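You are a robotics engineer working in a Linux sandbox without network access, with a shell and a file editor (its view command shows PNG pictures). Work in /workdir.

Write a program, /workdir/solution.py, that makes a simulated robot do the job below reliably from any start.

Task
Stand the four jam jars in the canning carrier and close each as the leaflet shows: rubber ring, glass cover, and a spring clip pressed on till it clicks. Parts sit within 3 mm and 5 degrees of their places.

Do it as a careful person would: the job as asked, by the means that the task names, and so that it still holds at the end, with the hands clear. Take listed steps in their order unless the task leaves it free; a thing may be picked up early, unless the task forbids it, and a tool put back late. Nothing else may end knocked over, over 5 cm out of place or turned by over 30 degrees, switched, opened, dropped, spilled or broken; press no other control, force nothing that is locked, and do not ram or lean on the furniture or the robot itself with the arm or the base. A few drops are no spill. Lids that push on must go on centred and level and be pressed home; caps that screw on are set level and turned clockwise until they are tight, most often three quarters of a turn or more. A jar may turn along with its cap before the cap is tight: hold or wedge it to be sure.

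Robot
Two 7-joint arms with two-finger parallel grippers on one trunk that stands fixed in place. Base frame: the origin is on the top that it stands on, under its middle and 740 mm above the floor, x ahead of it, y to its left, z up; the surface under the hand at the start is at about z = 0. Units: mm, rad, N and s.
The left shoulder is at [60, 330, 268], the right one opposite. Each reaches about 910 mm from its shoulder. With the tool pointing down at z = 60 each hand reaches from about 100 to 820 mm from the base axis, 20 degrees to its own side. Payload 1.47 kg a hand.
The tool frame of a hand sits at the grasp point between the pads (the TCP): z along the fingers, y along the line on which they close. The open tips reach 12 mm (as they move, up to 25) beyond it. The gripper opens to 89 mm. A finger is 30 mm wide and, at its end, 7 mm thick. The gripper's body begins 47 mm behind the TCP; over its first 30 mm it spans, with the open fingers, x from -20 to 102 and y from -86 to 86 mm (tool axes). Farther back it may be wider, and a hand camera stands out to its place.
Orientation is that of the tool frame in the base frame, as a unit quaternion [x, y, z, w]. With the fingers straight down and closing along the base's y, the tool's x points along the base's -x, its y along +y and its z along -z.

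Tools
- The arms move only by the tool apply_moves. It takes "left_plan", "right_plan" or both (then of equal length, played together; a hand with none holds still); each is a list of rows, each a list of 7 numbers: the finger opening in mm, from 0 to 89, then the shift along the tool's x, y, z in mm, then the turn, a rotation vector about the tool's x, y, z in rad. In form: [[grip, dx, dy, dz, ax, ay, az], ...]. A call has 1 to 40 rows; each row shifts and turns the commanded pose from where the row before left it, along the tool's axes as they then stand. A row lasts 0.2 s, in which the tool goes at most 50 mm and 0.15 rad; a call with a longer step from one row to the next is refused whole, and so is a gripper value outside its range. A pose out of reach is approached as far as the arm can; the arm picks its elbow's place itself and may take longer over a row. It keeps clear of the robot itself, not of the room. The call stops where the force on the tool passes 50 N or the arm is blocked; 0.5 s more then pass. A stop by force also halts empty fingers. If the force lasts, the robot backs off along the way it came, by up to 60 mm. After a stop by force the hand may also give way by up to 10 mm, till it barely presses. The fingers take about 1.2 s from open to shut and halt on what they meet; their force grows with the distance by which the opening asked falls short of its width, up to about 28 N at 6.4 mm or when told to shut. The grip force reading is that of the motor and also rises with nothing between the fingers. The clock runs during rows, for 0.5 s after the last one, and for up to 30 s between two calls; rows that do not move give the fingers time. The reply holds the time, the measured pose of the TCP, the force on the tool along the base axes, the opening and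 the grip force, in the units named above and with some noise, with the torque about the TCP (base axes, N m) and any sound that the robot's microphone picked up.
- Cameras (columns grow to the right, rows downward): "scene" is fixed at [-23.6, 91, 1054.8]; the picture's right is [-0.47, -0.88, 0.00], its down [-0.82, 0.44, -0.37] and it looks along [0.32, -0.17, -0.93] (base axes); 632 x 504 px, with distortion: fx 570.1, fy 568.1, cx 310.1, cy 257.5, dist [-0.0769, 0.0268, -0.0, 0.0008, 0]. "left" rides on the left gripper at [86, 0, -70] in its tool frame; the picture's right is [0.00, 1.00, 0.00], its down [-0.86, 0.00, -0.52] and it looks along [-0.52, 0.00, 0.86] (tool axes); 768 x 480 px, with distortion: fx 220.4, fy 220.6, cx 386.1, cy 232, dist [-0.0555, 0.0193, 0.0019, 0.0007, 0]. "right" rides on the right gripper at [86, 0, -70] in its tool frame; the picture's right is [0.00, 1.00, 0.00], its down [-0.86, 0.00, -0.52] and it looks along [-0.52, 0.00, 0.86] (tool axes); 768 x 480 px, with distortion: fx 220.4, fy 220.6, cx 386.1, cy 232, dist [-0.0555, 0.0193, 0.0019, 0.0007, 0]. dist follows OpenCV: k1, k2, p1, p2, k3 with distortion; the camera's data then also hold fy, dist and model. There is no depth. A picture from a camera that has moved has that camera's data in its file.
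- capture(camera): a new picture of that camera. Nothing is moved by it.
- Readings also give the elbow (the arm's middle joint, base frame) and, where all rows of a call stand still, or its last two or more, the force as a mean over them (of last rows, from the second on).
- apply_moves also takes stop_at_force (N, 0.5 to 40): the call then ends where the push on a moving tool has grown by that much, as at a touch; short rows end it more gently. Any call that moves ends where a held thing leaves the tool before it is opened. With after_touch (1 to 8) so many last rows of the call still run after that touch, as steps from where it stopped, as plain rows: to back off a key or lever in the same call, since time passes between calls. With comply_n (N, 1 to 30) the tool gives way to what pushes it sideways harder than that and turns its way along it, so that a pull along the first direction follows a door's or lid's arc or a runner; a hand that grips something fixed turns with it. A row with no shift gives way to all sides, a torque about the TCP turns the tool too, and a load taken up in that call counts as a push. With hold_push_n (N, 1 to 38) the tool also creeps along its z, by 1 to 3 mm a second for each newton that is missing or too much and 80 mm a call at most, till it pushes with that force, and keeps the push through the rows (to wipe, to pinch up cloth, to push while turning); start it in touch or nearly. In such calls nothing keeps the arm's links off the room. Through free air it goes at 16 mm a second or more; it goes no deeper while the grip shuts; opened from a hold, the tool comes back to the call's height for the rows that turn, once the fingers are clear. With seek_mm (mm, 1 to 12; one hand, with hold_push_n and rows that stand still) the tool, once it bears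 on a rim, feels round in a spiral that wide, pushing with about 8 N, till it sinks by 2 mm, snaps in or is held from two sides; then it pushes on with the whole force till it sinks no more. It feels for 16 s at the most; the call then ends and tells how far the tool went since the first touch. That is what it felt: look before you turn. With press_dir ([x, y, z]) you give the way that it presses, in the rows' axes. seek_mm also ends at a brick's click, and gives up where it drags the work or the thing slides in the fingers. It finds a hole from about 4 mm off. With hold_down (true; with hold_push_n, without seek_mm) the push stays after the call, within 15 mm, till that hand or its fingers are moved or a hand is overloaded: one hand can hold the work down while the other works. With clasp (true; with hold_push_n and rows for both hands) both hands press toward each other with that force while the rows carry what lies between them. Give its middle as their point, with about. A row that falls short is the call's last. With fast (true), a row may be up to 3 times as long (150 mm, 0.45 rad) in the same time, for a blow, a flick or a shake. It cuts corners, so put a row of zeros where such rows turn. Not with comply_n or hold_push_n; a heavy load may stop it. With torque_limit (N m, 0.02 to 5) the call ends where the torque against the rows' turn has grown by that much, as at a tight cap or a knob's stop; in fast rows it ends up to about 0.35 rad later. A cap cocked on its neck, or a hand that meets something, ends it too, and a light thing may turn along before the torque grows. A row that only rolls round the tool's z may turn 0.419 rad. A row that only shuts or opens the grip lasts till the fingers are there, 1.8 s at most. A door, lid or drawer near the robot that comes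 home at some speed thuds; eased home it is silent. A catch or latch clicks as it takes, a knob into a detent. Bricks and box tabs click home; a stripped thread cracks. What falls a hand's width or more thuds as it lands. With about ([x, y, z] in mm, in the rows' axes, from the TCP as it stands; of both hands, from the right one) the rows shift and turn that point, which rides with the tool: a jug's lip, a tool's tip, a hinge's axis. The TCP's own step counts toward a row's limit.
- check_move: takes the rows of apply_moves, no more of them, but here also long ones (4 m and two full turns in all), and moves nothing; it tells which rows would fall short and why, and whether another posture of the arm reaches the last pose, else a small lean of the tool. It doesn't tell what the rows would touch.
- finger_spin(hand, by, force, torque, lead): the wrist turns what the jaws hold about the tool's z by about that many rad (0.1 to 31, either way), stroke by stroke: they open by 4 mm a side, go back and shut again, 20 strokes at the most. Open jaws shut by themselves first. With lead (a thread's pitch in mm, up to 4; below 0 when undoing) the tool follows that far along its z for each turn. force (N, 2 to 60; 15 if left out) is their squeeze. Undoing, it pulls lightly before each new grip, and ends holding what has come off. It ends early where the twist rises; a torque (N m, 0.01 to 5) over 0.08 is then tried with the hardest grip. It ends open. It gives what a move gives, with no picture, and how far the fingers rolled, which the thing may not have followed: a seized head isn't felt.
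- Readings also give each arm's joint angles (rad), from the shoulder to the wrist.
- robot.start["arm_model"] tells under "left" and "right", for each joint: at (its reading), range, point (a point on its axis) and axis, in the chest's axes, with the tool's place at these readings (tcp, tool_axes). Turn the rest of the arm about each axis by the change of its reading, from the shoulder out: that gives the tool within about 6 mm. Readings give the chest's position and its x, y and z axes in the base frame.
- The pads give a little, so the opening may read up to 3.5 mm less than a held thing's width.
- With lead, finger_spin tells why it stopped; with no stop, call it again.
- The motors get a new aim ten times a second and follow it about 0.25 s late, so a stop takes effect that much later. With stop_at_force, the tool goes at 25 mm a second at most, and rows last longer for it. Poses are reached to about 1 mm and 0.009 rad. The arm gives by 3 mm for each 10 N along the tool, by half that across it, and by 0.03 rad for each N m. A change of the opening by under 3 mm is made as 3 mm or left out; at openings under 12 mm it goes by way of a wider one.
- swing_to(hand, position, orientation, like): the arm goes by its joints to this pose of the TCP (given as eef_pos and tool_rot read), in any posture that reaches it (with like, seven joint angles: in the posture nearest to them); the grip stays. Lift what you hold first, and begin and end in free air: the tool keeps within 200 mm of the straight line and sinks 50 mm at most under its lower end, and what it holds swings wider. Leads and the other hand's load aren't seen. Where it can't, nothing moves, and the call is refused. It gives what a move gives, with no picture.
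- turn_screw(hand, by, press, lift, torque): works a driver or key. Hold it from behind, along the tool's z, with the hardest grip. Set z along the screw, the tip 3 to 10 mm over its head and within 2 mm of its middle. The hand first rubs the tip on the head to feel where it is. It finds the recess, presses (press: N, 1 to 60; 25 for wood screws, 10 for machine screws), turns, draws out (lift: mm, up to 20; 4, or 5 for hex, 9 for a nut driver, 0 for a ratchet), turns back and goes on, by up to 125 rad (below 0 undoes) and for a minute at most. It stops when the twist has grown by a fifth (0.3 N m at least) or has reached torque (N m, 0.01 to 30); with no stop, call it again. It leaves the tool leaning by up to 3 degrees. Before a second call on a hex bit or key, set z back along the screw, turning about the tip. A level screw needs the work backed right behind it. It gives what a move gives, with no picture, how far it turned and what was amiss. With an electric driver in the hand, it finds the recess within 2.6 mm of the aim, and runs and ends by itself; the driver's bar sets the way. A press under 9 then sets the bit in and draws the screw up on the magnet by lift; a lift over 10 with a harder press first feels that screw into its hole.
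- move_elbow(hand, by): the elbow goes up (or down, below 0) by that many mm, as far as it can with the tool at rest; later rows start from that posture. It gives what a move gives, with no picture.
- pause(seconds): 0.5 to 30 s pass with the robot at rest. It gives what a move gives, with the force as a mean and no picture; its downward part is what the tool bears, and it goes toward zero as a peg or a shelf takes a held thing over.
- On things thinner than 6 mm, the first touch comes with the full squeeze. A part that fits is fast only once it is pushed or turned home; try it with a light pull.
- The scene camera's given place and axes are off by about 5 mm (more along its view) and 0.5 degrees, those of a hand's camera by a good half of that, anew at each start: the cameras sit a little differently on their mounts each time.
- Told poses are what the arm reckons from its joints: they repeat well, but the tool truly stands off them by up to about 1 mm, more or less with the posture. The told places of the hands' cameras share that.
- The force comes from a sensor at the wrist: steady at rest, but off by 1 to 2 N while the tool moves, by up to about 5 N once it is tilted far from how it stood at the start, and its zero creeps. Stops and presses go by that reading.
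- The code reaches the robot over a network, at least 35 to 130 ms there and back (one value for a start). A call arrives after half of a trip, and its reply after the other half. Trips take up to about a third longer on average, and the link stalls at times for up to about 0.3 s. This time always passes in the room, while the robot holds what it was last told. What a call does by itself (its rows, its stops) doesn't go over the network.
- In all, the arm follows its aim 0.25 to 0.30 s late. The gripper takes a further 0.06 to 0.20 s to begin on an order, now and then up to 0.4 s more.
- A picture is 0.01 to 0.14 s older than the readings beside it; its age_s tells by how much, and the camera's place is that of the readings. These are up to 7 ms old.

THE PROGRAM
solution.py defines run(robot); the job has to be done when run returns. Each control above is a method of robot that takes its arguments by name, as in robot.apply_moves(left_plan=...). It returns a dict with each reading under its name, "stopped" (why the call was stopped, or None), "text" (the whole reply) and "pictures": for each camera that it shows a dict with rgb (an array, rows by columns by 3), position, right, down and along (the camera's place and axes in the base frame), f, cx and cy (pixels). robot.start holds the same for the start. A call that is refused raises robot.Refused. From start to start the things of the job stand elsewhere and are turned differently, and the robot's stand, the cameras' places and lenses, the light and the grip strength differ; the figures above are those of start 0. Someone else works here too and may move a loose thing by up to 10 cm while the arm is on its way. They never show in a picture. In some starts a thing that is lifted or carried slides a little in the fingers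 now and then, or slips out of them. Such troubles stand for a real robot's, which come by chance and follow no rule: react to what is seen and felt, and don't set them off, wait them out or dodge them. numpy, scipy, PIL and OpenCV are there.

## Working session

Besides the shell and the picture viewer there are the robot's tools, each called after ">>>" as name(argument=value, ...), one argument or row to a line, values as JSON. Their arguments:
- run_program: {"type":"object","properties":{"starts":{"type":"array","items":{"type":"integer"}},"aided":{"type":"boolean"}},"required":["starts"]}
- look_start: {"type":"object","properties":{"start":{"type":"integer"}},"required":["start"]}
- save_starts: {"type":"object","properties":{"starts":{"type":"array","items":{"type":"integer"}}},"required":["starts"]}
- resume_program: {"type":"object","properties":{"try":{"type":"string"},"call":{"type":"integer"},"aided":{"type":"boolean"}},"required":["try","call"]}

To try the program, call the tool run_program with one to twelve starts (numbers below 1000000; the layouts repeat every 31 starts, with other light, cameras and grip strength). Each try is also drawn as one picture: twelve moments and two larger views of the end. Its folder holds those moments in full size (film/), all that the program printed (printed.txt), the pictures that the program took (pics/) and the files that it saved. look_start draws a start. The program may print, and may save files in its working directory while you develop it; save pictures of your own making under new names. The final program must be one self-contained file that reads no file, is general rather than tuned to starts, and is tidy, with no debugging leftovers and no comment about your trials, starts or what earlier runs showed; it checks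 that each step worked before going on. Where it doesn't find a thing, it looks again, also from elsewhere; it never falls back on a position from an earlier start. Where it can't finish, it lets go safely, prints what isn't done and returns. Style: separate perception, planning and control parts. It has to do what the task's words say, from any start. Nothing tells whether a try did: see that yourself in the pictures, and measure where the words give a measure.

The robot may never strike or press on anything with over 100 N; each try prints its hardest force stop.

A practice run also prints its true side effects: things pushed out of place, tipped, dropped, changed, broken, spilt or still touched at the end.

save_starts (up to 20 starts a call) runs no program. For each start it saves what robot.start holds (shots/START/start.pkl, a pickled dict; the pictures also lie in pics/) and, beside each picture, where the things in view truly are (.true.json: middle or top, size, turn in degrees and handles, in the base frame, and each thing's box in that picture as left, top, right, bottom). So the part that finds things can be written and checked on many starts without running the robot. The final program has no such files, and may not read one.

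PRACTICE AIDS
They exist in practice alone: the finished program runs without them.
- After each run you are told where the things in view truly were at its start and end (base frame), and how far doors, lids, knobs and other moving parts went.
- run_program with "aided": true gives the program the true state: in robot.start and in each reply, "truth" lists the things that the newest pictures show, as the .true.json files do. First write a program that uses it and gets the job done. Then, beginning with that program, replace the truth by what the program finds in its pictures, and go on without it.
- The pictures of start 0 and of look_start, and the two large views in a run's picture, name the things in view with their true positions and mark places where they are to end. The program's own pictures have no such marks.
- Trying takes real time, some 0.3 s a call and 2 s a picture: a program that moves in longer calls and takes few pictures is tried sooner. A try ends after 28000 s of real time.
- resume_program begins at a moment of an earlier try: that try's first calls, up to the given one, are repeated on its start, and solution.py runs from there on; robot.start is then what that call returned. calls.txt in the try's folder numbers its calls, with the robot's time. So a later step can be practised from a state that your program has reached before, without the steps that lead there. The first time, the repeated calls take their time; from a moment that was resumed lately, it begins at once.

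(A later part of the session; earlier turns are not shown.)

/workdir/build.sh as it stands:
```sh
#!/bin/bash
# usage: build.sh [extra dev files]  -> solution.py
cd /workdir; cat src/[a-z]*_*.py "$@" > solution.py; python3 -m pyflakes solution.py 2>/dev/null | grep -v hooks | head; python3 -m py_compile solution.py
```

```bash
cd /workdir && cat src/g_job.py
```

```text
# ======================================================================================
# The job
# ======================================================================================

# Where the left hand goes to look over the bench (x, y, z, turn); the right hand mirrors it.
OVERVIEW = [(380, 90, 330, 175), (380, 290, 330, -150), (380, 290, 330, -90),
            (340, 300, 330, -35), (410, 190, 330, 15), (360, 60, 330, 30)]
CLOSER_LOOKS = [(220, 120, 220, -20), (330, 30, 220, -60), (520, 60, 220, 140), (600, 200, 220, -170),
                (520, 330, 220, -120), (430, 560, 220, -100), (260, 620, 220, -50), (260, 620, 220, 20)]
MOST_MOVES, MOST_TROUBLES = 40, 8  # for each kind of part
GOOD_FIT, FAIR_FIT = (2.2, 3.5), (3.0, 5.0)  # how far a part may sit from its place, in mm and degrees


class Job:
    def __init__(self, robot):
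        self.world = World()
        self.planner = Planner(robot.start, self.world)
        self.arms = {hand: Arm(robot, hand, self.planner) for hand in HANDS}
        self.misses = []  # spots at which a part was looked for in vain
        self.corrections = 0

    def arm(self, hand):
        """Gets the other arm out of the way, so that this one can work."""
        if self.planner.working != hand:
            self.park(other(hand))
            self.planner.working = hand
        return self.arms[hand]

    def park(self, hand):
        arm = self.arms[hand]
        try:
            arm.travel(*self.planner.parking[hand])
        except Trouble:
            arm.rise(80)
            arm.travel(*self.planner.parking[hand])
        self.planner.rest(hand, arm.posture)

    def hands_in_turn(self):
        return sorted(HANDS, key=lambda hand: hand != self.planner.working)

    # ---- getting to know the bench

    def survey(self, stations):
        views = []
        for hand in self.hands_in_turn():
            arm, side = self.arm(hand), 1 if hand == "left" else -1
            arm.fingers(88)
            for x, y, z, turn in stations:
                poses = [shift(x + more, side * y, z) @ spin(side * turn) @ DOWNWARD for more in (0, 50, -50)]
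                views.append(arm.look_from(np.array(poses)))
        return [view.past(self.world.load()) for view in views if view]

    def calibrate_cameras(self, carrier):
        """Calibrates both cameras on the carrier, which stands near the given pose; tells whether that worked."""
        self.world.carrier = Thing(CARRIER, carrier)
        for hand in self.hands_in_turn():
            for height, turns in ((160, (100, 0, -100)), (130, (-50, 50, 150))):
                pose = calibrate(self.arm(hand).look_around(carrier[:2, 3], height, turns), carrier)
                if pose is not None:
                    carrier = self.world.carrier.pose = pose
                    break
            else:
                return False
        return True

    def get_bearings(self):
        for stations in (OVERVIEW, OVERVIEW + CLOSER_LOOKS, OVERVIEW):
            views = self.survey(stations)
            learn_bench_colour(views)
            self.world.room = find_backdrop(views) or self.world.room
            carrier = spot_carrier(views)
            if carrier is not None and self.calibrate_cameras(carrier):
                self.world.room = find_backdrop(views) or self.world.room
                self.take_stock(views)
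                return
        raise Trouble("the carrier was not found")

    def take_stock(self, views):
        """Finds all loose parts anew, with a closer search if any is missing."""
        if not self.find_loose_parts(views):
            self.find_loose_parts(views + self.survey(CLOSER_LOOKS))

    def is_new(self, part):
        """Whether a part that seems to be there has not been gone for in vain twice before."""
        return sum(np.linalg.norm(part.middle - spot) < 15 for spot in self.misses) < 2

    def find_loose_parts(self, views):
        """Tells whether all parts are accounted for."""
        world, chart = self.world, Chart(views, *BENCH)
        world.loose = [part for part in world.loose if part.stack is not None]

        for kind in STEPS:
            wanted = world.missing(kind) - sum(part.kind.name == kind.name for part in world.loose)
            world.loose += find_parts(chart, kind.name, lambda part: self.is_new(part) and self.planner.is_free(part), wanted)
            if kind is RING and not world.rack:
                world.rack = [Thing(RACK, ring.pose @ shift(z=-RACK_TOP)) for ring in world.loose if ring.pose[2, 3] > 0]
        world.on_bench += [thing.middle for thing in world.things()]
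        return len(world.loose) == sum(map(world.missing, STEPS))

    # ---- taking a part

    def examine(self, arm, part):
        """Looks from several sides at a part that is not quite where it was seen; it may lean or lie on something."""
        arm.rise(np.clip(140 - arm.aim[2, 3], 0, 80))
        views = [] if part.examined else arm.look_around(part.middle, part.pose[2, 3] + part.kind.top + 120, (70, 0, -70))
        pose = measure_astray(views, part.kind, part.pose)
        if pose is None:
            self.misses.append(part.middle)
            raise Trouble(f"a {part.kind.name} is not where it was seen")
        part.pose, part.examined = pose, True

    def sight(self, arm, part, expected):
        """Measures a part that the hand is going for; one that lies otherwise than expected calls for a new plan."""
        view = arm.look()
        pose = measure([view], part.kind, expected)
        if pose is None or (apart(pose, expected) > 4.5 and not part.examined):
            self.examine(arm, part)
            raise Replan(f"a {part.kind.name} is not quite where it was seen")
        if part.kind is COVER and part.stack is None and is_upturned(view, pose):
            part.kind, part.pose = UPTURNED_COVER, pose
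            raise Replan("a cover lies upside down")
        return pose

    def pick(self, arm, visit, grip):
        part, pose = visit.target, visit.pose
        arm.fingers(grip.opening)
        arm.travel(visit.hover, visit.posture)
        for height in (part.kind.top - grip.floor + 6, 0):
            pose = self.sight(arm, part, pose)
            arm.descend(shift(z=height) @ pose @ grip.hold)
        view = arm.look()
        closer = measure([view], part.kind, pose, reach=2, turn=3)
        part.pose = pose if closer is None else closer
        # The pads centre the part and square it up between them; along them it stays where it is.
        x, _, z, _ = (inv(view.tool) @ part.pose @ grip.hold)[:, 3]
        if not arm.grasp(part.kind, grip, grip.hold @ shift(-x, 0, -z)):
            self.misses.append(part.middle)
            raise Trouble(f"the fingers missed a {part.kind.name}")
        self.world.loose.remove(part)
        arm.rise(part.kind.hover)
        self.check_hold(arm)

    def check_hold(self, arm):
        """Notes how the part sits in the hand, and gives the view past it."""
        view = arm.look()
        pose = measure_in_hand(view, arm.kind, view.tool @ inv(arm.hold))
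        if pose is not None:
            arm.hold = inv(pose) @ view.tool
        return view.past(placed_balls(view.tool @ inv(arm.hold), arm.kind.bulk))

    # ---- putting it down

    def sight_seat(self, views, place):
        """Measures what the part is to go on, and gives the part's place as seen from here."""
        support = place.stack[-1] if place.stack else self.world.carrier
        views = views if place.stack else [view.past(self.world.load()) for view in views]
        pose = measure(views, support.kind, support.pose, 5, 3)
        if pose is None:
            raise Trouble(f"the {support.kind.name} is not where it was seen")
        support.pose = pose
        return self.world.seat(place.stack, place.kind).pose

    def put_in_place(self, arm, visit, grip):
        place, kind, views = visit.target, arm.kind, []
        turn = inv(place.pose) @ visit.pose
        for height in (kind.rim + 13, kind.rim + 8):
            views.append(self.check_hold(arm))
            seat = self.sight_seat(views, place)
            arm.descend(shift(z=height) @ seat @ turn @ arm.hold)
        if not arm.feel_home(seat @ turn @ arm.hold):
            raise Trouble(f"a {kind.name} did not go home in its place")
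        clicked = kind is CLIP and arm.press()
        arm.release(grip.opening, kind.hover)
        if clicked:
            place.stack.append(Thing(kind, seat, stack=place.stack))
        else:
            self.inspect(arm, replace(place, pose=seat))

    def inspect(self, arm, place):
        """Measures a part that has been let go in its place; one that sits badly is noted as still loose."""
        kind, views = place.kind, [arm.look()]
        limits = GOOD_FIT if self.corrections < 4 else FAIR_FIT
        for turns in ((), (70, -70)):
            views += arm.look_around(place.middle, 190, turns)
            pose = measure(views, kind, place.pose, reach=8, turn=15)
            if pose is not None and kind is not CLIP and np.less(misfit(pose, place.pose), limits).all():
                place.stack.append(Thing(kind, pose, stack=place.stack))
                return
        if pose is None:
            raise Trouble(f"a {kind.name} is not in its place")
        self.world.loose.append(Thing(kind, pose, stack=place.stack))
        self.corrections += 1

    def put_on_bench(self, arm, visit, grip):
        kind = visit.target.kind
        self.check_hold(arm)
        goal = visit.pose @ grip.let_go @ arm.hold
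        arm.descend(shift(z=7) @ goal)
        arm.set_down(goal, grip.beyond)
        arm.release(grip.opening, kind.hover)
        pose = measure([arm.look()], kind, visit.pose)
        self.world.loose.append(replace(visit.target, pose=visit.pose if pose is None else pose, cost=0))

    # ---- getting out of trouble

    def free_hand(self, move):
        """Gets the working hand clear; tells whether it held a part and could put that down on the bench."""
        arm = self.arms[self.planner.working]
        if arm.kind:
            try:
                visit = self.planner.way_back(move)
                arm.rise(np.clip(max(move.pick.hover[2, 3], move.place.hover[2, 3]) - arm.aim[2, 3], 0, arm.kind.hover))
                arm.travel(visit.hover, visit.posture)
                self.put_on_bench(arm, visit, replace(move.grip, let_go=np.eye(4)))
                return True
            except Trouble:
                arm.put_down_here()
        arm.release(max(arm.opening, move.grip.opening), np.clip(150 - arm.aim[2, 3], 0, 110))
        return False

    def check_carrier(self, arm, overview):
        """Measures the carrier anew, also if it has been moved."""
        for guess in (self.world.carrier.pose, spot_carrier(overview)):
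            if guess is not None:
                guess = shift(*guess[:3, 3]) @ spin(heading(self.world.carrier.pose))
                views = arm.look_around(guess[:2, 3], 190, (70, -70))
                pose = locate_carrier([view.past(self.world.load()) for view in views], guess)
                if pose is not None:
                    self.world.move_carrier(pose)
                    return

    def search_places(self, arm, kind):
        """Looks whether a part has got to one of the open places; it is then taken up again and put there properly."""
        self.world.loose = [part for part in self.world.loose if part.stack is None]
        for place in self.world.open_places(kind):
            pose = find_in_place(arm.look_around(place.middle, 190, (-70, 70)), place)
            if pose is not None and self.is_new(place):
                self.world.loose.append(replace(place, pose=pose))

    def recover(self, move, kind):
        """Looks at everything anew; at the carrier too if the hand had got as far as that."""
        at_carrier = apart(self.arms[self.planner.working].pose, self.world.carrier.pose) < 150
        put_back = self.free_hand(move)
        views = self.survey(OVERVIEW)
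        if at_carrier:
            self.check_carrier(self.arm(move.hand), views)
            if not put_back:
                self.search_places(self.arm(move.hand), kind)
        self.take_stock(views)

    # ---- the steps

    def next_move(self, kind):
        move = self.planner.next_move(*self.world.work_for(kind))
        if move is None:
            self.find_loose_parts(self.survey(OVERVIEW + CLOSER_LOOKS))
            move = self.planner.next_move(*self.world.work_for(kind))
        if move is None:
            raise Trouble(f"no {kind.name} was found that can be brought to its place")
        return move

    def carry_out(self, move):
        arm = self.arm(move.hand)
        if not self.planner.can_carry(move):
            raise Replan("there is no free way for the part")
        self.pick(arm, move.pick, move.grip)
        arm.travel(move.place.hover, move.place.posture)
        put = self.put_on_bench if move.place.target.stack is None else self.put_in_place
        put(arm, move.place, move.grip)
        self.planner.shunned.clear()

    def fill(self, kind):
        """Puts a part of this kind in each of the four places."""
        troubles, self.misses = 0, []
        for _ in range(MOST_MOVES):
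            move = self.next_move(kind)
            try:
                self.carry_out(move)
            except Replan:
                self.free_hand(move)
            except Trouble:
                troubles += 1
                self.recover(move, kind)
                if troubles == MOST_TROUBLES and self.world.missing(kind):
                    raise
            if not self.world.missing(kind):
                return
        raise Trouble(f"the {kind.name}s took too many moves")

    def work(self):
        self.get_bearings()
        for kind in STEPS:
            if kind is RING:
                self.planner.choose_tab_turn()
            self.fill(kind)

    def withdraw(self):
        try:
            self.park(self.planner.working)
        except Trouble:
            self.arms[self.planner.working].rise(60)


def run(robot):
    job = Job(robot)
    try:
        job.work()
    except Trouble as trouble:
        missing = ", ".join(f"{job.world.missing(kind)} of the {kind.name}s" for kind in STEPS if job.world.missing(kind))
        print(f"Not done, because {trouble}. Not in place: {missing}.")
    job.withdraw()
```

```bash
cd /workdir && ./build.sh dev/hooks.py dev/live.py && cat dev/hooks.py dev/live.py
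```

```text
# ---- development hooks ----
import os, pickle, time, sys, json, builtins, traceback
_log=open('log.txt','w'); _t0=time.time(); _REC=[]; TRUTH={}
def log(*a):
    _log.write(' '.join(str(np.round(x,2).tolist()) if isinstance(x,(np.ndarray,float,np.floating)) else str(x) for x in a)+'\n'); _log.flush()
class Spy:
    "records the calls and keeps the truth"
    def __init__(s,r): s.r=r; s.start=r.start; s.Refused=r.Refused; s.n=0; s.state=r.start; s.tag=''; s.truth=r.start.get('truth')
    def __getattr__(s,name):
        f=getattr(s.r,name)
        def g(**k):
            s.n+=1
            try: L=f(**k)
            except s.Refused as e: log(s.n,name,'REFUSED',e,k); raise
            if name=='capture':
                s.truth=L.get('truth'); _REC.append(dict(n=s.n,cam=k['camera'],tag=s.tag,truth=s.truth,state={a:b for a,b in s.state.items() if a not in('pictures','arm_model','truth','text')}))
                pickle.dump(_REC,open('rec.pkl','wb')); log(s.n,'capture',k['camera'],s.tag)
            elif 't' in L:
                s.state=L; h=k.get('hand') or ('left' if 'left_plan' in k else 'right')
                x=''
                if name=='swing_to': x=f"dq {np.abs(np.array(L[h+'_joint angles'])-k['like']).max():.2f} q {L[h+'_joint angles']}"
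                log(s.n,name[:5],h[0],L[h+'_eef_pos'],'F',L[h+'_contact_force'],'w',L[h+'_grip_width'],L[h+'_gripper_force'],'t',L['t'],round(time.time()-_t0),x,('STOP '+L['stopped'][:120]) if L['stopped'] else '',L.get('heard',''))
            return L
        return g
def from_truth(t):
    x,y,z=t['centre']; n=t['name']; a=t['yaw']; z0=t['foot_top_z'][0]
    if 'carrier' in n: return Thing(CARRIER,shift(x,y)@spin(a))
    if 'jar' in n: return Thing(JAR,shift(x,y,z0))
    if 'cover' in n: return Thing(COVER,shift(x,y,z0))
    if 'sealing' in n: return Thing(RING,shift(x,y,z0)@spin(a+90)@shift(4))
    if 'clip' in n: return Thing(LYING_CLIP,shift(x,y,0)@spin(a+90)@shift(18.5))
class HullRoom:
    def __init__(s,things,m=200):
        pts=np.array([t.pose[:2,3] for t in things]+[(60,330),(60,-330),(-200,330),(-200,-330)],np.float32)
        from scipy.spatial import ConvexHull
        s.m=m; s.eq=ConvexHull(pts).equations; s.rings=np.array([t.pose[:2,3] for t in things if t.kind is RING])
    def gaps(s,b): return s.m-(b[...,:2]@s.eq[:,:2].T+s.eq[:,2]).max(-1)-b[...,3]
    def bare_around(s,p): return np.minimum(40-(p@s.eq[:,:2].T+s.eq[:,2]).max(-1), np.abs(p[:,None]-s.rings).max(-1).min(1)-42)
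def start_number(): return int(os.getcwd().split('start')[-1])
def shots_truth(i):
    out={}
    for c in ('scene','left','right'):
        for t in json.load(open(f'/workdir/shots/{i%31}/pics/000_{c}.true.json'))['things']: out[(t['name'],tuple(t['centre']))]=t
    return list(out.values())
def note(*a): pass
_run=run; SPY=None; _NOTES=[]; _KN=('JAR','RING','COVER','CLIP','LYING_CLIP','CARRIER','UPTURNED_COVER'); _QUIET=[0]
def _near(kind,pose):
    T=[t for t in SPY.truth or [] if {'ring':'sealing'}.get(kind.name,kind.name) in t['name']]
    return min(T,key=lambda t:np.linalg.norm(np.array(t['centre'])-_centre(kind,pose)),default=None)
def _centre(kind,pose): return carry(pose,[{JAR:(0,0,37.5),RING:(-4,0,1.5),COVER:(0,0,6),UPTURNED_COVER:(0,0,6),LYING_CLIP:(-18.5,0,7),CLIP:(0,0,18.5),CARRIER:(0,0,32.5)}[kind]])[0]
_fit=fit
def fit(views,outline,guess,leeway):
    pose,score=_fit(views,outline,guess,leeway)
    ks=[k for k in OUTLINES if OUTLINES[k] is outline or SEATED_OUTLINES[k] is outline]
    if ks and not _QUIET[0] and views:
        kind=ks[0]; what='see ' if not leeway[2] else 'tip ' if any(leeway[3:5]) else 'wide' if leeway[2]>3 else 'hand'; d=inv(guess)@pose; t=_near(kind,pose)
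        e='' if t is None else 'err %s'%np.round(_centre(kind,pose)-t['centre'],1).tolist()+(' yaw %.0f'%wrap(heading(pose)-t['yaw'],90) if kind.turns!=ANY_TURN else '')+(' tilt %s'%t['tilt'] if t['tilt'] else '')
        log('   ',what,kind.name,'s',score,'d',d[:3,3].round(1),Rotation.from_matrix(d[:3,:3]).as_rotvec(degrees=True).round(1)[1:],e)
        _NOTES.append(dict(what=what,kind=[k for k in _KN if globals()[k] is kind][0],seated=outline is not OUTLINES[kind],rec=len(_REC)-1,guess=guess,pose=pose,score=score,nv=len(views),leeway=leeway,truth=t)); pickle.dump(_NOTES,open('notes.pkl','wb'))
    return pose,score
def _wrap(cls,name):
    def deco(f):
        old=getattr(cls,name); setattr(cls,name,lambda *a,**k:f(old,*a,**k))
    return deco
@_wrap(Job,'find_loose_parts')
def _(old,job,views):
    _QUIET[0]=1; r=old(job,views); _QUIET[0]=0; w=job.world
    log('STOCK',r,[(t.kind.name+'S'*(t.kind is CLIP),*t.middle.round().astype(int).tolist(),int(t.pose[2,3]),round(heading(t.pose))) for t in w.loose],'carrier',w.carrier.pose[:2,3],heading(w.carrier.pose),'leaflet',getattr(w.room,'foot',np.eye(4))[:2,3])
    pickle.dump({h:x.camera.correction for h,x in job.arms.items()},open('cal.pkl','wb')); SPY.tag='work'; return r
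@_wrap(Planner,'next_move')
def _(old,p,*a):
    t=time.process_time(); m=old(p,*a)
    if m: log('MOVE',m.hand,m.pick.target.kind.name,m.pick.pose[:3,3].round(),'->','seat' if m.place.target.stack is not None else 'spot',m.place.pose[:3,3].round(),'tilt',round(180-lean(m.grip.hold)),'w',m.grip.width,'cost',m.cost,'cpu',time.process_time()-t)
    else: log('NOMOVE',[(t.kind.name,t.middle.round().tolist()) for t in a[0]])
    return m
@_wrap(Trouble,'__init__')
def _(old,e,*a): old(e,*a); log('TROUBLE',*a or ['moved'])
@_wrap(Job,'inspect')
def _(old,job,arm,place):
    n=len(place.stack); want=place.pose; old(job,arm,place); r=True
    if len(place.stack)>n: p=place.stack[-1].pose; log('PLACED',place.kind.name,(inv(want)@p)[:2,3],wrap(heading(p)-heading(want)))
    else: log('ASKEW' if r else 'ABSENT',place.kind.name)
    return r
@_wrap(Arm,'glide')
def _(old,a,goal,*b,**k):
    r=old(a,goal,*b,**k)
    if not r: log('      aim',(a.pose[:3,3]-goal[:3,3]).round(1),np.degrees(np.linalg.norm(Rotation.from_matrix((inv(goal)@a.pose)[:3,:3]).as_rotvec())))
    return r
@_wrap(Arm,'set_down')
def _(old,a,*b,**k):
    r=old(a,*b,**k); log('HIGH',a.kind.name,r); return r
@_wrap(Arm,'press')
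def _(old,a):
    n=len(SPY.forces); r=old(a); log('PRESS',a.clicked,'max',max(SPY.forces[n:])); return r
@_wrap(Arm,'_take')
def _(old,a,r):
    SPY.forces.append(r[a.hand+'_contact_force'][2]); return old(a,r)
def run(robot):
    global SPY
    SPY=Spy(robot); SPY.tag='survey'; SPY.forces=[]; pickle.dump({k:v for k,v in robot.start.items() if k!='pictures'},open('start.pkl','wb'))
    try: _run(SPY)
    except Exception: log(traceback.format_exc()); print(traceback.format_exc()[-600:])
    log('END cpu',time.process_time())
```

>>> run_program(
  starts=[31,35,38,41,42,46,47,61],
  aided=true,
)

```text
start 31: the program ran to its end; ended at 1200 s after 929 calls; force stops 0; side effects: none; picture: runs/022_start31/film.png
truly, at the start (base frame, mm): canning carrier middle [243.0, -74.0, 33.0], turned -159.0 degrees; fresh jam jar middle [265.0, 118.0, 38.0], turned 5.0 degrees; rubber sealing ring middle [283.0, -255.0, 17.0], turned -89.0 degrees; glass cover middle [437.0, 281.0, 6.0], turned -44.0 degrees; fresh jam jar middle [274.0, 322.0, 38.0], turned -41.0 degrees; rubber sealing ring middle [280.0, -345.0, 17.0], turned -90.0 degrees; glass cover middle [427.0, 92.0, 6.0], turned 97.0 degrees; fresh jam jar middle [309.0, 222.0, 38.0], turned -119.0 degrees; rubber sealing ring middle [370.0, -255.0, 17.0], turned -90.0 degrees; glass cover middle [413.0, 176.0, 6.0], turned -179.0 degrees; fresh jam jar middle [511.0, -142.0, 38.0], turned 75.0 degrees; rubber sealing ring middle [370.0, -345.0, 17.0], turned -90.0 degrees; glass cover middle [445.0, -19.0, 6.0], turned -130.0 degrees; spring clip middle [232.0, -527.0, 7.0], turned 44.0 degrees; spring clip middle [168.0, -359.0, 7.0], turned -150.0 degrees; spring clip middle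 [508.0, -380.0, 7.0], turned 129.0 degrees
truly, at the end (base frame, mm): canning carrier middle [244.0, -74.0, 33.0], turned -159.0 degrees; fresh jam jar middle [270.0, -19.0, 43.0], turned 12.0 degrees; rubber sealing ring middle [191.0, -53.0, 75.0], turned 20.0 degrees; glass cover middle [301.0, -99.0, 82.0], turned -69.0 degrees; fresh jam jar middle [300.0, -99.0, 43.0], turned -51.0 degrees; rubber sealing ring middle [271.0, -23.0, 75.0], turned 21.0 degrees; glass cover middle [190.0, -47.0, 82.0], turned 118.0 degrees; fresh jam jar middle [189.0, -48.0, 43.0], turned 159.0 degrees; rubber sealing ring middle [302.0, -103.0, 75.0], turned 21.0 degrees; glass cover middle [220.0, -130.0, 82.0], turned 96.0 degrees; fresh jam jar middle [220.0, -130.0, 43.0], turned 81.0 degrees; rubber sealing ring middle [221.0, -135.0, 75.0], turned 20.0 degrees; glass cover middle [269.0, -19.0, 82.0], turned -104.0 degrees; spring clip middle [270.0, -19.0, 82.0], turned 21.0 degrees; spring clip middle [300.0, -99.0, 82.0], turned -160.0 degrees; spring clip middle [220.0, -130.0, 82.0], turned 20.0 degrees

start 35: the program ran to its end; ended at 1210 s after 960 calls; force stops 0; side effects: none; picture: runs/022_start35/film.png
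truly, at the start (base frame, mm): canning carrier middle [285.0, -80.0, 33.0], turned 95.0 degrees; fresh jam jar middle [105.0, 203.0, 38.0], turned 175.0 degrees; rubber sealing ring middle [285.0, -263.0, 17.0], turned -97.0 degrees; glass cover middle [247.0, 322.0, 6.0], turned 171.0 degrees; fresh jam jar middle [532.0, 285.0, 38.0], turned 133.0 degrees; rubber sealing ring middle [280.0, -342.0, 17.0], turned -89.0 degrees; glass cover middle [182.0, 95.0, 6.0], turned 15.0 degrees; fresh jam jar middle [515.0, 130.0, 38.0], turned -87.0 degrees; rubber sealing ring middle [369.0, -258.0, 17.0], turned -91.0 degrees; glass cover middle [482.0, -89.0, 6.0], turned -89.0 degrees; fresh jam jar middle [302.0, 119.0, 38.0], turned 179.0 degrees; rubber sealing ring middle [370.0, -345.0, 17.0], turned -90.0 degrees; glass cover middle [298.0, 406.0, 6.0], turned 148.0 degrees; spring clip middle [566.0, -376.0, 7.0], turned 88.0 degrees; spring clip middle [501.0, -465.0, 7.0], turned 163.0 degrees; spring clip middle [178.0, -512.0, 7.0], turned -25.0 degrees
truly, at the end (base frame, mm): canning carrier middle [286.0, -79.0, 33.0], turned 95.0 degrees; fresh jam jar middle [238.0, -39.0, 43.0], turned -46.0 degrees; rubber sealing ring middle [319.0, -32.0, 75.0], turned -87.0 degrees; glass cover middle [245.0, -125.0, 82.0], turned 131.0 degrees; fresh jam jar middle [245.0, -126.0, 43.0], turned 63.0 degrees; rubber sealing ring middle [234.0, -39.0, 75.0], turned -87.0 degrees; glass cover middle [324.0, -31.0, 82.0], turned -100.0 degrees; fresh jam jar middle [331.0, -118.0, 43.0], turned 173.0 degrees; rubber sealing ring middle [325.0, -118.0, 75.0], turned -86.0 degrees; glass cover middle [331.0, -118.0, 82.0], turned -70.0 degrees; fresh jam jar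 middle [324.0, -32.0, 43.0], turned 168.0 degrees; rubber sealing ring middle [240.0, -127.0, 75.0], turned -85.0 degrees; glass cover middle [238.0, -39.0, 82.0], turned 92.0 degrees; spring clip middle [245.0, -126.0, 82.0], turned -85.0 degrees; spring clip middle [324.0, -32.0, 82.0], turned 94.0 degrees; spring clip middle [331.0, -118.0, 82.0], turned 95.0 degrees

start 38: the program ran to its end; ended at 1892 s after 1422 calls; force stops 0; side effects: none; picture: runs/022_start38/film.png
truly, at the start (base frame, mm): canning carrier middle [194.0, 5.0, 33.0], turned -22.0 degrees; fresh jam jar middle [340.0, 293.0, 38.0], turned -89.0 degrees; rubber sealing ring middle [230.0, -215.0, 17.0], turned -90.0 degrees; glass cover middle [280.0, 203.0, 6.0], turned 137.0 degrees; fresh jam jar middle [377.0, 370.0, 38.0], turned 73.0 degrees; rubber sealing ring middle [228.0, -289.0, 17.0], turned -90.0 degrees; glass cover middle [28.0, 215.0, 6.0], turned 10.0 degrees; fresh jam jar middle [385.0, 92.0, 38.0], turned -83.0 degrees; rubber sealing ring middle [320.0, -205.0, 17.0], turned -90.0 degrees; glass cover middle [387.0, 170.0, 6.0], turned 93.0 degrees; fresh jam jar middle [524.0, 255.0, 38.0], turned -106.0 degrees; rubber sealing ring middle [321.0, -287.0, 17.0], turned -88.0 degrees; glass cover middle [470.0, 59.0, 6.0], turned 23.0 degrees; spring clip middle [375.0, -446.0, 7.0], turned -17.0 degrees; spring clip middle [383.0, -8.0, 7.0], turned 84.0 degrees; spring clip middle [417.0, -250.0, 7.0], turned 70.0 degrees
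truly, at the end (base frame, mm): canning carrier middle [194.0, 5.0, 33.0], turned -22.0 degrees; fresh jam jar middle [139.0, -18.0, 43.0], turned -140.0 degrees; rubber sealing ring middle [221.0, -46.0, 75.0], turned 158.0 degrees; glass cover middle [220.0, -51.0, 82.0], turned 100.0 degrees; fresh jam jar middle [219.0, -51.0, 43.0], turned -99.0 degrees; rubber sealing ring middle [253.0, 33.0, 75.0], turned 158.0 degrees; glass cover middle [140.0, -18.0, 82.0], turned -27.0 degrees; fresh jam jar middle [170.0, 61.0, 43.0], turned -90.0 degrees; rubber sealing ring middle [172.0, 65.0, 75.0], turned 158.0 degrees; glass cover middle [170.0, 60.0, 82.0], turned 56.0 degrees; fresh jam jar middle [251.0, 28.0, 43.0], turned -136.0 degrees; rubber sealing ring middle [140.0, -13.0, 75.0], turned 159.0 degrees; glass cover middle [251.0, 28.0, 82.0], turned 1.0 degrees; spring clip middle [251.0, 28.0, 82.0], turned -22.0 degrees; spring clip middle [139.0, -18.0, 82.0], turned -22.0 degrees; spring clip middle [170.0, 61.0, 82.0], turned 158.0 degrees
Not done, because no clip was found that can be brought to its place. Not in place: 1 of the clips.

start 41: the program ran to its end; ended at 1107 s after 893 calls; force stops 0; side effects: none; picture: runs/022_start41/film.png
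truly, at the start (base frame, mm): canning carrier middle [267.0, -58.0, 33.0], turned -175.0 degrees; fresh jam jar middle [57.0, 190.0, 38.0], turned 20.0 degrees; rubber sealing ring middle [282.0, -259.0, 17.0], turned -94.0 degrees; glass cover middle [257.0, 179.0, 6.0], turned -141.0 degrees; fresh jam jar middle [372.0, 243.0, 38.0], turned -137.0 degrees; rubber sealing ring middle [280.0, -345.0, 17.0], turned -90.0 degrees; glass cover middle [334.0, 402.0, 6.0], turned 99.0 degrees; fresh jam jar middle [522.0, 268.0, 38.0], turned 6.0 degrees; rubber sealing ring middle [370.0, -255.0, 17.0], turned -90.0 degrees; glass cover middle [176.0, 307.0, 6.0], turned 7.0 degrees; fresh jam jar middle [464.0, -51.0, 38.0], turned 53.0 degrees; rubber sealing ring middle [370.0, -345.0, 17.0], turned -90.0 degrees; glass cover middle [443.0, 51.0, 6.0], turned 121.0 degrees; spring clip middle [479.0, -186.0, 7.0], turned -117.0 degrees; spring clip middle [340.0, -464.0, 7.0], turned -92.0 degrees; spring clip middle [163.0, -246.0, 7.0], turned 85.0 degrees
truly, at the end (base frame, mm): canning carrier middle [267.0, -58.0, 33.0], turned -175.0 degrees; fresh jam jar middle [313.0, -98.0, 43.0], turned 39.0 degrees; rubber sealing ring middle [229.0, -101.0, 75.0], turned -173.0 degrees; glass cover middle [308.0, -12.0, 82.0], turned -151.0 degrees; fresh jam jar middle [307.0, -12.0, 43.0], turned -176.0 degrees; rubber sealing ring middle [220.0, -16.0, 75.0], turned -174.0 degrees; glass cover middle [229.0, -107.0, 82.0], turned 44.0 degrees; fresh jam jar middle [221.0, -20.0, 43.0], turned -109.0 degrees; rubber sealing ring middle [313.0, -93.0, 75.0], turned -174.0 degrees; glass cover middle [222.0, -21.0, 82.0], turned -48.0 degrees; fresh jam jar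 middle [229.0, -106.0, 43.0], turned 43.0 degrees; rubber sealing ring middle [308.0, -7.0, 75.0], turned -175.0 degrees; glass cover middle [313.0, -98.0, 82.0], turned 114.0 degrees; spring clip middle [313.0, -98.0, 82.0], turned 5.0 degrees; spring clip middle [307.0, -12.0, 82.0], turned 5.0 degrees; spring clip middle [229.0, -106.0, 82.0], turned 5.0 degrees

start 42: the program ran to its end; ended at 1275 s after 1031 calls; force stops 0; side effects: none; picture: runs/022_start42/film.png
truly, at the start (base frame, mm): canning carrier middle [330.0, -250.0, 33.0], turned -90.0 degrees; fresh jam jar middle [242.0, 207.0, 38.0], turned 75.0 degrees; rubber sealing ring middle [284.0, -457.0, 17.0], turned -87.0 degrees; glass cover middle [113.0, -17.0, 6.0], turned 134.0 degrees; fresh jam jar middle [519.0, 44.0, 38.0], turned 44.0 degrees; rubber sealing ring middle [281.0, -541.0, 17.0], turned -90.0 degrees; glass cover middle [398.0, 175.0, 6.0], turned -140.0 degrees; fresh jam jar middle [520.0, -92.0, 38.0], turned 162.0 degrees; rubber sealing ring middle [370.0, -455.0, 17.0], turned -90.0 degrees; glass cover middle [417.0, -93.0, 6.0], turned -86.0 degrees; fresh jam jar middle [496.0, -224.0, 38.0], turned -111.0 degrees; rubber sealing ring middle [370.0, -545.0, 17.0], turned -90.0 degrees; glass cover middle [316.0, -44.0, 6.0], turned -137.0 degrees; spring clip middle [375.0, -664.0, 7.0], turned 152.0 degrees; spring clip middle [163.0, -312.0, 7.0], turned -89.0 degrees; spring clip middle [130.0, -596.0, 7.0], turned -67.0 degrees
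truly, at the end (base frame, mm): canning carrier middle [330.0, -250.0, 33.0], turned -90.0 degrees; fresh jam jar middle [286.0, -207.0, 43.0], turned 28.0 degrees; glass cover middle [286.0, -292.0, 82.0], turned -151.0 degrees; fresh jam jar middle [372.0, -206.0, 43.0], turned 13.0 degrees; rubber sealing ring middle [281.0, -292.0, 75.0], turned -89.0 degrees; glass cover middle [372.0, -205.0, 82.0], turned -156.0 degrees; fresh jam jar middle [286.0, -292.0, 43.0], turned 163.0 degrees; glass cover middle [285.0, -207.0, 82.0], turned -152.0 degrees; fresh jam jar middle [373.0, -294.0, 43.0], turned -111.0 degrees; rubber sealing ring middle [280.0, -207.0, 75.0], turned -89.0 degrees; glass cover middle [372.0, -295.0, 82.0], turned -137.0 degrees; spring clip middle [286.0, -207.0, 82.0], turned 90.0 degrees; spring clip middle [163.0, -312.0, 7.0], turned -89.0 degrees; spring clip middle [286.0, -292.0, 82.0], turned 90.0 degrees; spring clip middle [372.0, -206.0, 82.0], turned 90.0 degrees
Not done, because no clip was found that can be brought to its place. Not in place: 1 of the clips.

start 46: the program ran to its end; ended at 1005 s after 840 calls; force stops 0; side effects: none; picture: runs/022_start46/film.png
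truly, at the start (base frame, mm): canning carrier middle [436.0, 31.0, 33.0], turned 169.0 degrees; fresh jam jar middle [319.0, 277.0, 38.0], turned -124.0 degrees; rubber sealing ring middle [288.0, -159.0, 17.0], turned -88.0 degrees; glass cover middle [174.0, 450.0, 6.0], turned 144.0 degrees; fresh jam jar middle [196.0, 338.0, 38.0], turned 144.0 degrees; rubber sealing ring middle [280.0, -245.0, 17.0], turned -90.0 degrees; glass cover middle [535.0, 313.0, 6.0], turned -161.0 degrees; fresh jam jar middle [395.0, 474.0, 38.0], turned 39.0 degrees; rubber sealing ring middle [370.0, -157.0, 17.0], turned -90.0 degrees; glass cover middle [245.0, 81.0, 6.0], turned 134.0 degrees; fresh jam jar middle [444.0, 264.0, 38.0], turned -149.0 degrees; rubber sealing ring middle [370.0, -245.0, 17.0], turned -90.0 degrees; glass cover middle [112.0, 105.0, 6.0], turned -106.0 degrees; spring clip middle [151.0, -220.0, 7.0], turned 165.0 degrees; spring clip middle [289.0, -406.0, 7.0], turned -176.0 degrees; spring clip middle [399.0, -424.0, 7.0], turned 42.0 degrees
truly, at the end (base frame, mm): canning carrier middle [436.0, 31.0, 33.0], turned 169.0 degrees; fresh jam jar middle [386.0, -3.0, 43.0], turned -150.0 degrees; rubber sealing ring middle [385.0, -7.0, 75.0], turned -13.0 degrees; glass cover middle [469.0, -18.0, 82.0], turned 42.0 degrees; fresh jam jar middle [469.0, -18.0, 43.0], turned 117.0 degrees; rubber sealing ring middle [401.0, 79.0, 75.0], turned -12.0 degrees; glass cover middle [386.0, -2.0, 82.0], turned 142.0 degrees; fresh jam jar middle [402.0, 83.0, 43.0], turned 45.0 degrees; rubber sealing ring middle [468.0, -22.0, 75.0], turned -12.0 degrees; glass cover middle [401.0, 84.0, 82.0], turned 109.0 degrees; fresh jam jar middle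 [486.0, 66.0, 43.0], turned -159.0 degrees; rubber sealing ring middle [485.0, 62.0, 75.0], turned -11.0 degrees; glass cover middle [486.0, 67.0, 82.0], turned -162.0 degrees; spring clip middle [386.0, -3.0, 82.0], turned 168.0 degrees; spring clip middle [469.0, -18.0, 82.0], turned 168.0 degrees; spring clip middle [402.0, 83.0, 82.0], turned -12.0 degrees

start 47: the program ran to its end; ended at 2151 s after 1598 calls; force stops 2, the hardest at 50 N; side effects: none; picture: runs/022_start47/film.png
truly, at the start (base frame, mm): canning carrier middle [513.0, -192.0, 33.0], turned 46.0 degrees; fresh jam jar middle [19.0, -131.0, 38.0], turned -33.0 degrees; rubber sealing ring middle [721.0, -61.0, 17.0], turned 2.0 degrees; glass cover middle [383.0, 89.0, 6.0], turned 134.0 degrees; fresh jam jar middle [309.0, -129.0, 38.0], turned 129.0 degrees; rubber sealing ring middle [795.0, -62.0, 17.0], turned -2.0 degrees; glass cover middle [147.0, 91.0, 6.0], turned -27.0 degrees; fresh jam jar middle [269.0, 171.0, 38.0], turned 108.0 degrees; rubber sealing ring middle [714.0, 20.0, 17.0], turned -1.0 degrees; glass cover middle [281.0, 11.0, 6.0], turned -69.0 degrees; fresh jam jar middle [524.0, 80.0, 38.0], turned 94.0 degrees; rubber sealing ring middle [795.0, 21.0, 17.0], turned 0.0 degrees; glass cover middle [216.0, -283.0, 6.0], turned -142.0 degrees; spring clip middle [708.0, 119.0, 7.0], turned 176.0 degrees; spring clip middle [743.0, 222.0, 7.0], turned 177.0 degrees; spring clip middle [611.0, 80.0, 7.0], turned 155.0 degrees
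truly, at the end (base frame, mm): canning carrier middle [516.0, -191.0, 33.0], turned 47.0 degrees; fresh jam jar middle [577.0, -188.0, 43.0], turned -179.0 degrees; rubber sealing ring middle [514.0, -248.0, 75.0], turned -133.0 degrees; glass cover middle [454.0, -192.0, 82.0], turned 91.0 degrees; fresh jam jar middle [454.0, -193.0, 43.0], turned 114.0 degrees; rubber sealing ring middle [451.0, -189.0, 75.0], turned -133.0 degrees; glass cover middle [578.0, -187.0, 82.0], turned -101.0 degrees; fresh jam jar middle [517.0, -251.0, 43.0], turned 35.0 degrees; rubber sealing ring middle [574.0, -184.0, 75.0], turned -133.0 degrees; glass cover middle [517.0, -250.0, 82.0], turned -126.0 degrees; fresh jam jar middle [513.0, -130.0, 43.0], turned 142.0 degrees; rubber sealing ring middle [509.0, -126.0, 75.0], turned -132.0 degrees; glass cover middle [514.0, -130.0, 82.0], turned -109.0 degrees; spring clip middle [513.0, -130.0, 82.0], turned 47.0 degrees; spring clip middle [454.0, -193.0, 82.0], turned 46.0 degrees; spring clip middle [577.0, -188.0, 82.0], turned 46.0 degrees

start 61: the program ran to its end; ended at 687 s after 483 calls; force stops 0; side effects: none; picture: runs/022_start61/film.png
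truly, at the start (base frame, mm): canning carrier middle [239.0, -79.0, 33.0], turned -95.0 degrees; fresh jam jar middle [86.0, 125.0, 38.0], turned -164.0 degrees; rubber sealing ring middle [186.0, -261.0, 17.0], turned -96.0 degrees; glass cover middle [446.0, 201.0, 6.0], turned -40.0 degrees; fresh jam jar middle [416.0, 332.0, 38.0], turned -85.0 degrees; rubber sealing ring middle [180.0, -345.0, 17.0], turned -90.0 degrees; glass cover middle [234.0, 233.0, 6.0], turned 121.0 degrees; fresh jam jar middle [204.0, 139.0, 38.0], turned 29.0 degrees; rubber sealing ring middle [270.0, -255.0, 17.0], turned -90.0 degrees; glass cover middle [410.0, 22.0, 6.0], turned 43.0 degrees; fresh jam jar middle [-8.0, 161.0, 38.0], turned -137.0 degrees; rubber sealing ring middle [271.0, -338.0, 17.0], turned -87.0 degrees; glass cover middle [339.0, 154.0, 6.0], turned -140.0 degrees; spring clip middle [470.0, -243.0, 7.0], turned -84.0 degrees; spring clip middle [449.0, -108.0, 7.0], turned 144.0 degrees; spring clip middle [468.0, -378.0, 7.0], turned -92.0 degrees
truly, at the end (base frame, mm): canning carrier middle [239.0, -79.0, 33.0], turned -95.0 degrees; fresh jam jar middle [277.0, -127.0, 43.0], turned -79.0 degrees; rubber sealing ring middle [186.0, -261.0, 17.0], turned -96.0 degrees; glass cover middle [446.0, 201.0, 6.0], turned -40.0 degrees; fresh jam jar middle [287.0, -41.0, 43.0], turned -135.0 degrees; rubber sealing ring middle [180.0, -345.0, 17.0], turned -90.0 degrees; glass cover middle [234.0, 233.0, 6.0], turned 121.0 degrees; fresh jam jar middle [193.0, -118.0, 43.0], turned 39.0 degrees; rubber sealing ring middle [270.0, -255.0, 17.0], turned -90.0 degrees; glass cover middle [410.0, 22.0, 6.0], turned 43.0 degrees; fresh jam jar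 middle [-8.0, 161.0, 38.0], turned -137.0 degrees; rubber sealing ring middle [271.0, -338.0, 17.0], turned -87.0 degrees; glass cover middle [339.0, 154.0, 6.0], turned -140.0 degrees; spring clip middle [470.0, -243.0, 7.0], turned -84.0 degrees; spring clip middle [449.0, -108.0, 7.0], turned 144.0 degrees; spring clip middle [468.0, -378.0, 7.0], turned -92.0 degrees
Not done, because no jar was found that can be brought to its place. Not in place: 1 of the jars, 4 of the rings, 4 of the covers, 4 of the clips.
```

```bash
cd /workdir && ./ov '022*'
```

```text
022_start31 ('1199.6', '2575') jaL jaL jaL h1.3 ok1.4 jaR riR8 riR20 riR8 riR8 coR coR <713 a cover slipped out of the fingers> coL ok1.5 coL coL clR55> clL P29 clR55> clL P17 clR> <1254 a clip slipped out of the fingers> clR> clL55> clR P24 clL15> <1501 820 swing_to REFUSED it found no way there; > <1503 822 swing_to REFUSED it found no way there; > <1505 824 swing_to REFUSED it found no way there; > <1506 the arm refused a swing (it found no way the> clL45> <1512 828 swing_to REFUSED it found no way there; > <1514 830 swing_to REFUSED it found no way there; > <1516 832 swing_to REFUSED it found no way there; > <1517 the arm refused a swing (it found no way the> clL> clL55> clL P26 END
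022_start35 ('1210.2', '2924') jaL ok1.5 jaL jaL jaL45 <332 a jar is not quite where it was seen> jaL45 h1.9 ok1.4 riL8 riL20 riL8 riR8 coR coR ok2.2 coR coL clR55> clL NOCLICK50 <1101 ASKEW clip> clL P38 clR55> clL P24 clR55> clL NOCLICK49 <1548 ASKEW clip> clL P43 clR> clR55> clR P26 END
022_start38 ('1892.0', '3871') jaL <82 a jar slipped out of the fingers> jaL jaL jaL ok1.6 jaL riL8 h5.7 riL8 riL8 riL8 coL coL coL coL30 ok1.8 clL55> clL <1033 a clip slipped out of the fingers> clR55> clR <1144 a clip slipped out of the fingers> clL <1210 a clip is not quite where it was seen> clL <1229 the fingers missed a clip> clR P12 clR> <1378 a clip slipped out of the fingers> clL> clL55> clL P21 clL> clL55> clL P19 <1795 NOMOVE [('clip', [-98.0, 31.0])]> clR55> <1908 a clip is not where it was seen> <1953 NOMOVE [('clip', [-86.0, 22.0])]> clR55> <2066 a clip is not where it was seen> <2132 NOMOVE [('clip', [-96.0, 35.0])]> <2223 NOMOVE [('clip', [-100.0, 39.0])]> <2224 no clip was found that can be brought to its> END
022_start41 ('1107.4', '2422') jaL jaL ok1.6 jaL jaL30 <330 a jar is not quite where it was seen> jaL30 ok2.1 riL8 ok1.4a2 riL8 riL8 riR8 h5.5 coR <707 a cover is not where it was seen> coL ok1.8 coL coL coR15 clL55> clR P21 clR> clR55> clR P20 clR> clR55> clR P22 clR15> clR55> clR P17 END
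022_start42 ('1274.6', '2615') jaL ok1.6 jaL <171 a jar is not where it was seen> jaR jaR h14.8 h16.4 jaL riR8 ok1.8 riR20 ok1.4 riR8 riR8 coR ok1.7 coR <831 a cover slipped out of the fingers> coL coL coL15 clR55> <1081 a clip is not where it was seen> clR55> <1151 a clip is not where it was seen> clR55> clL P21 clR55> clL P21 clR55> clL P16 <1646 NOMOVE [('clip', [162.0, -312.0])]> <1737 NOMOVE [('clip', [162.0, -312.0])]> <1738 no clip was found that can be brought to its> END
022_start46 ('1005.0', '2285') jaL jaL jaL <251 a jar is not where it was seen> jaL jaR h15.1 riR8 ok1.5 riR20 riR8 ok1.5 riR8 coR coR coL coL30 ok1.4 clL55> clL P17 clL55> clL P14 clR55> clL P14 clL> clL55> clL P23 END
022_start47 ('2150.9', '5257') jaL h15.3 jaL jaR jaR15 ok1.6 riR8 h4.9 h1.3 riR30> riR20 riR30> h7.4 riR8 riR30> h1.1 riR8 ok1.5 coR coR h1.5 coR coL <1014 the arm fell short of its goal> coL ok1.8 clL> <1098 a clip slipped out of the fingers> <1142 short> <1180 short> clL> <1193 the hand met something on its way down> <1237 short> <1275 short> clL> <1301 a clip is not where it was seen> clL <1369 a clip is not quite where it was seen> clL <1388 the fingers missed a clip> <1432 short> <1470 short> clL> clL55> clL P18 clR> clL55> clR P13 clL> clR55> clL <1990 a clip slipped out of the fingers> clR55> clL P21 clL> clL55> <2255 1325 swing_to REFUSED it found no way there;> clR NOCLICK48 <2423 ASKEW clip> clR NOCLICK47 <2560 ASKEW clip> clR NOCLICK46 <2700 ASKEW clip> clR P22 END
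022_start61 ('686.9', '1264') jaL <90 a jar is not where it was seen> jaR ok1.5 jaL jaL jaL15 <385 a jar is not where it was seen> jaL15 <443 a jar is not where it was seen> <489 short> <543 short> <544 NOMOVE []> <634 short> <635 NOMOVE []> <636 no jar was found that can be brought to its > END
```

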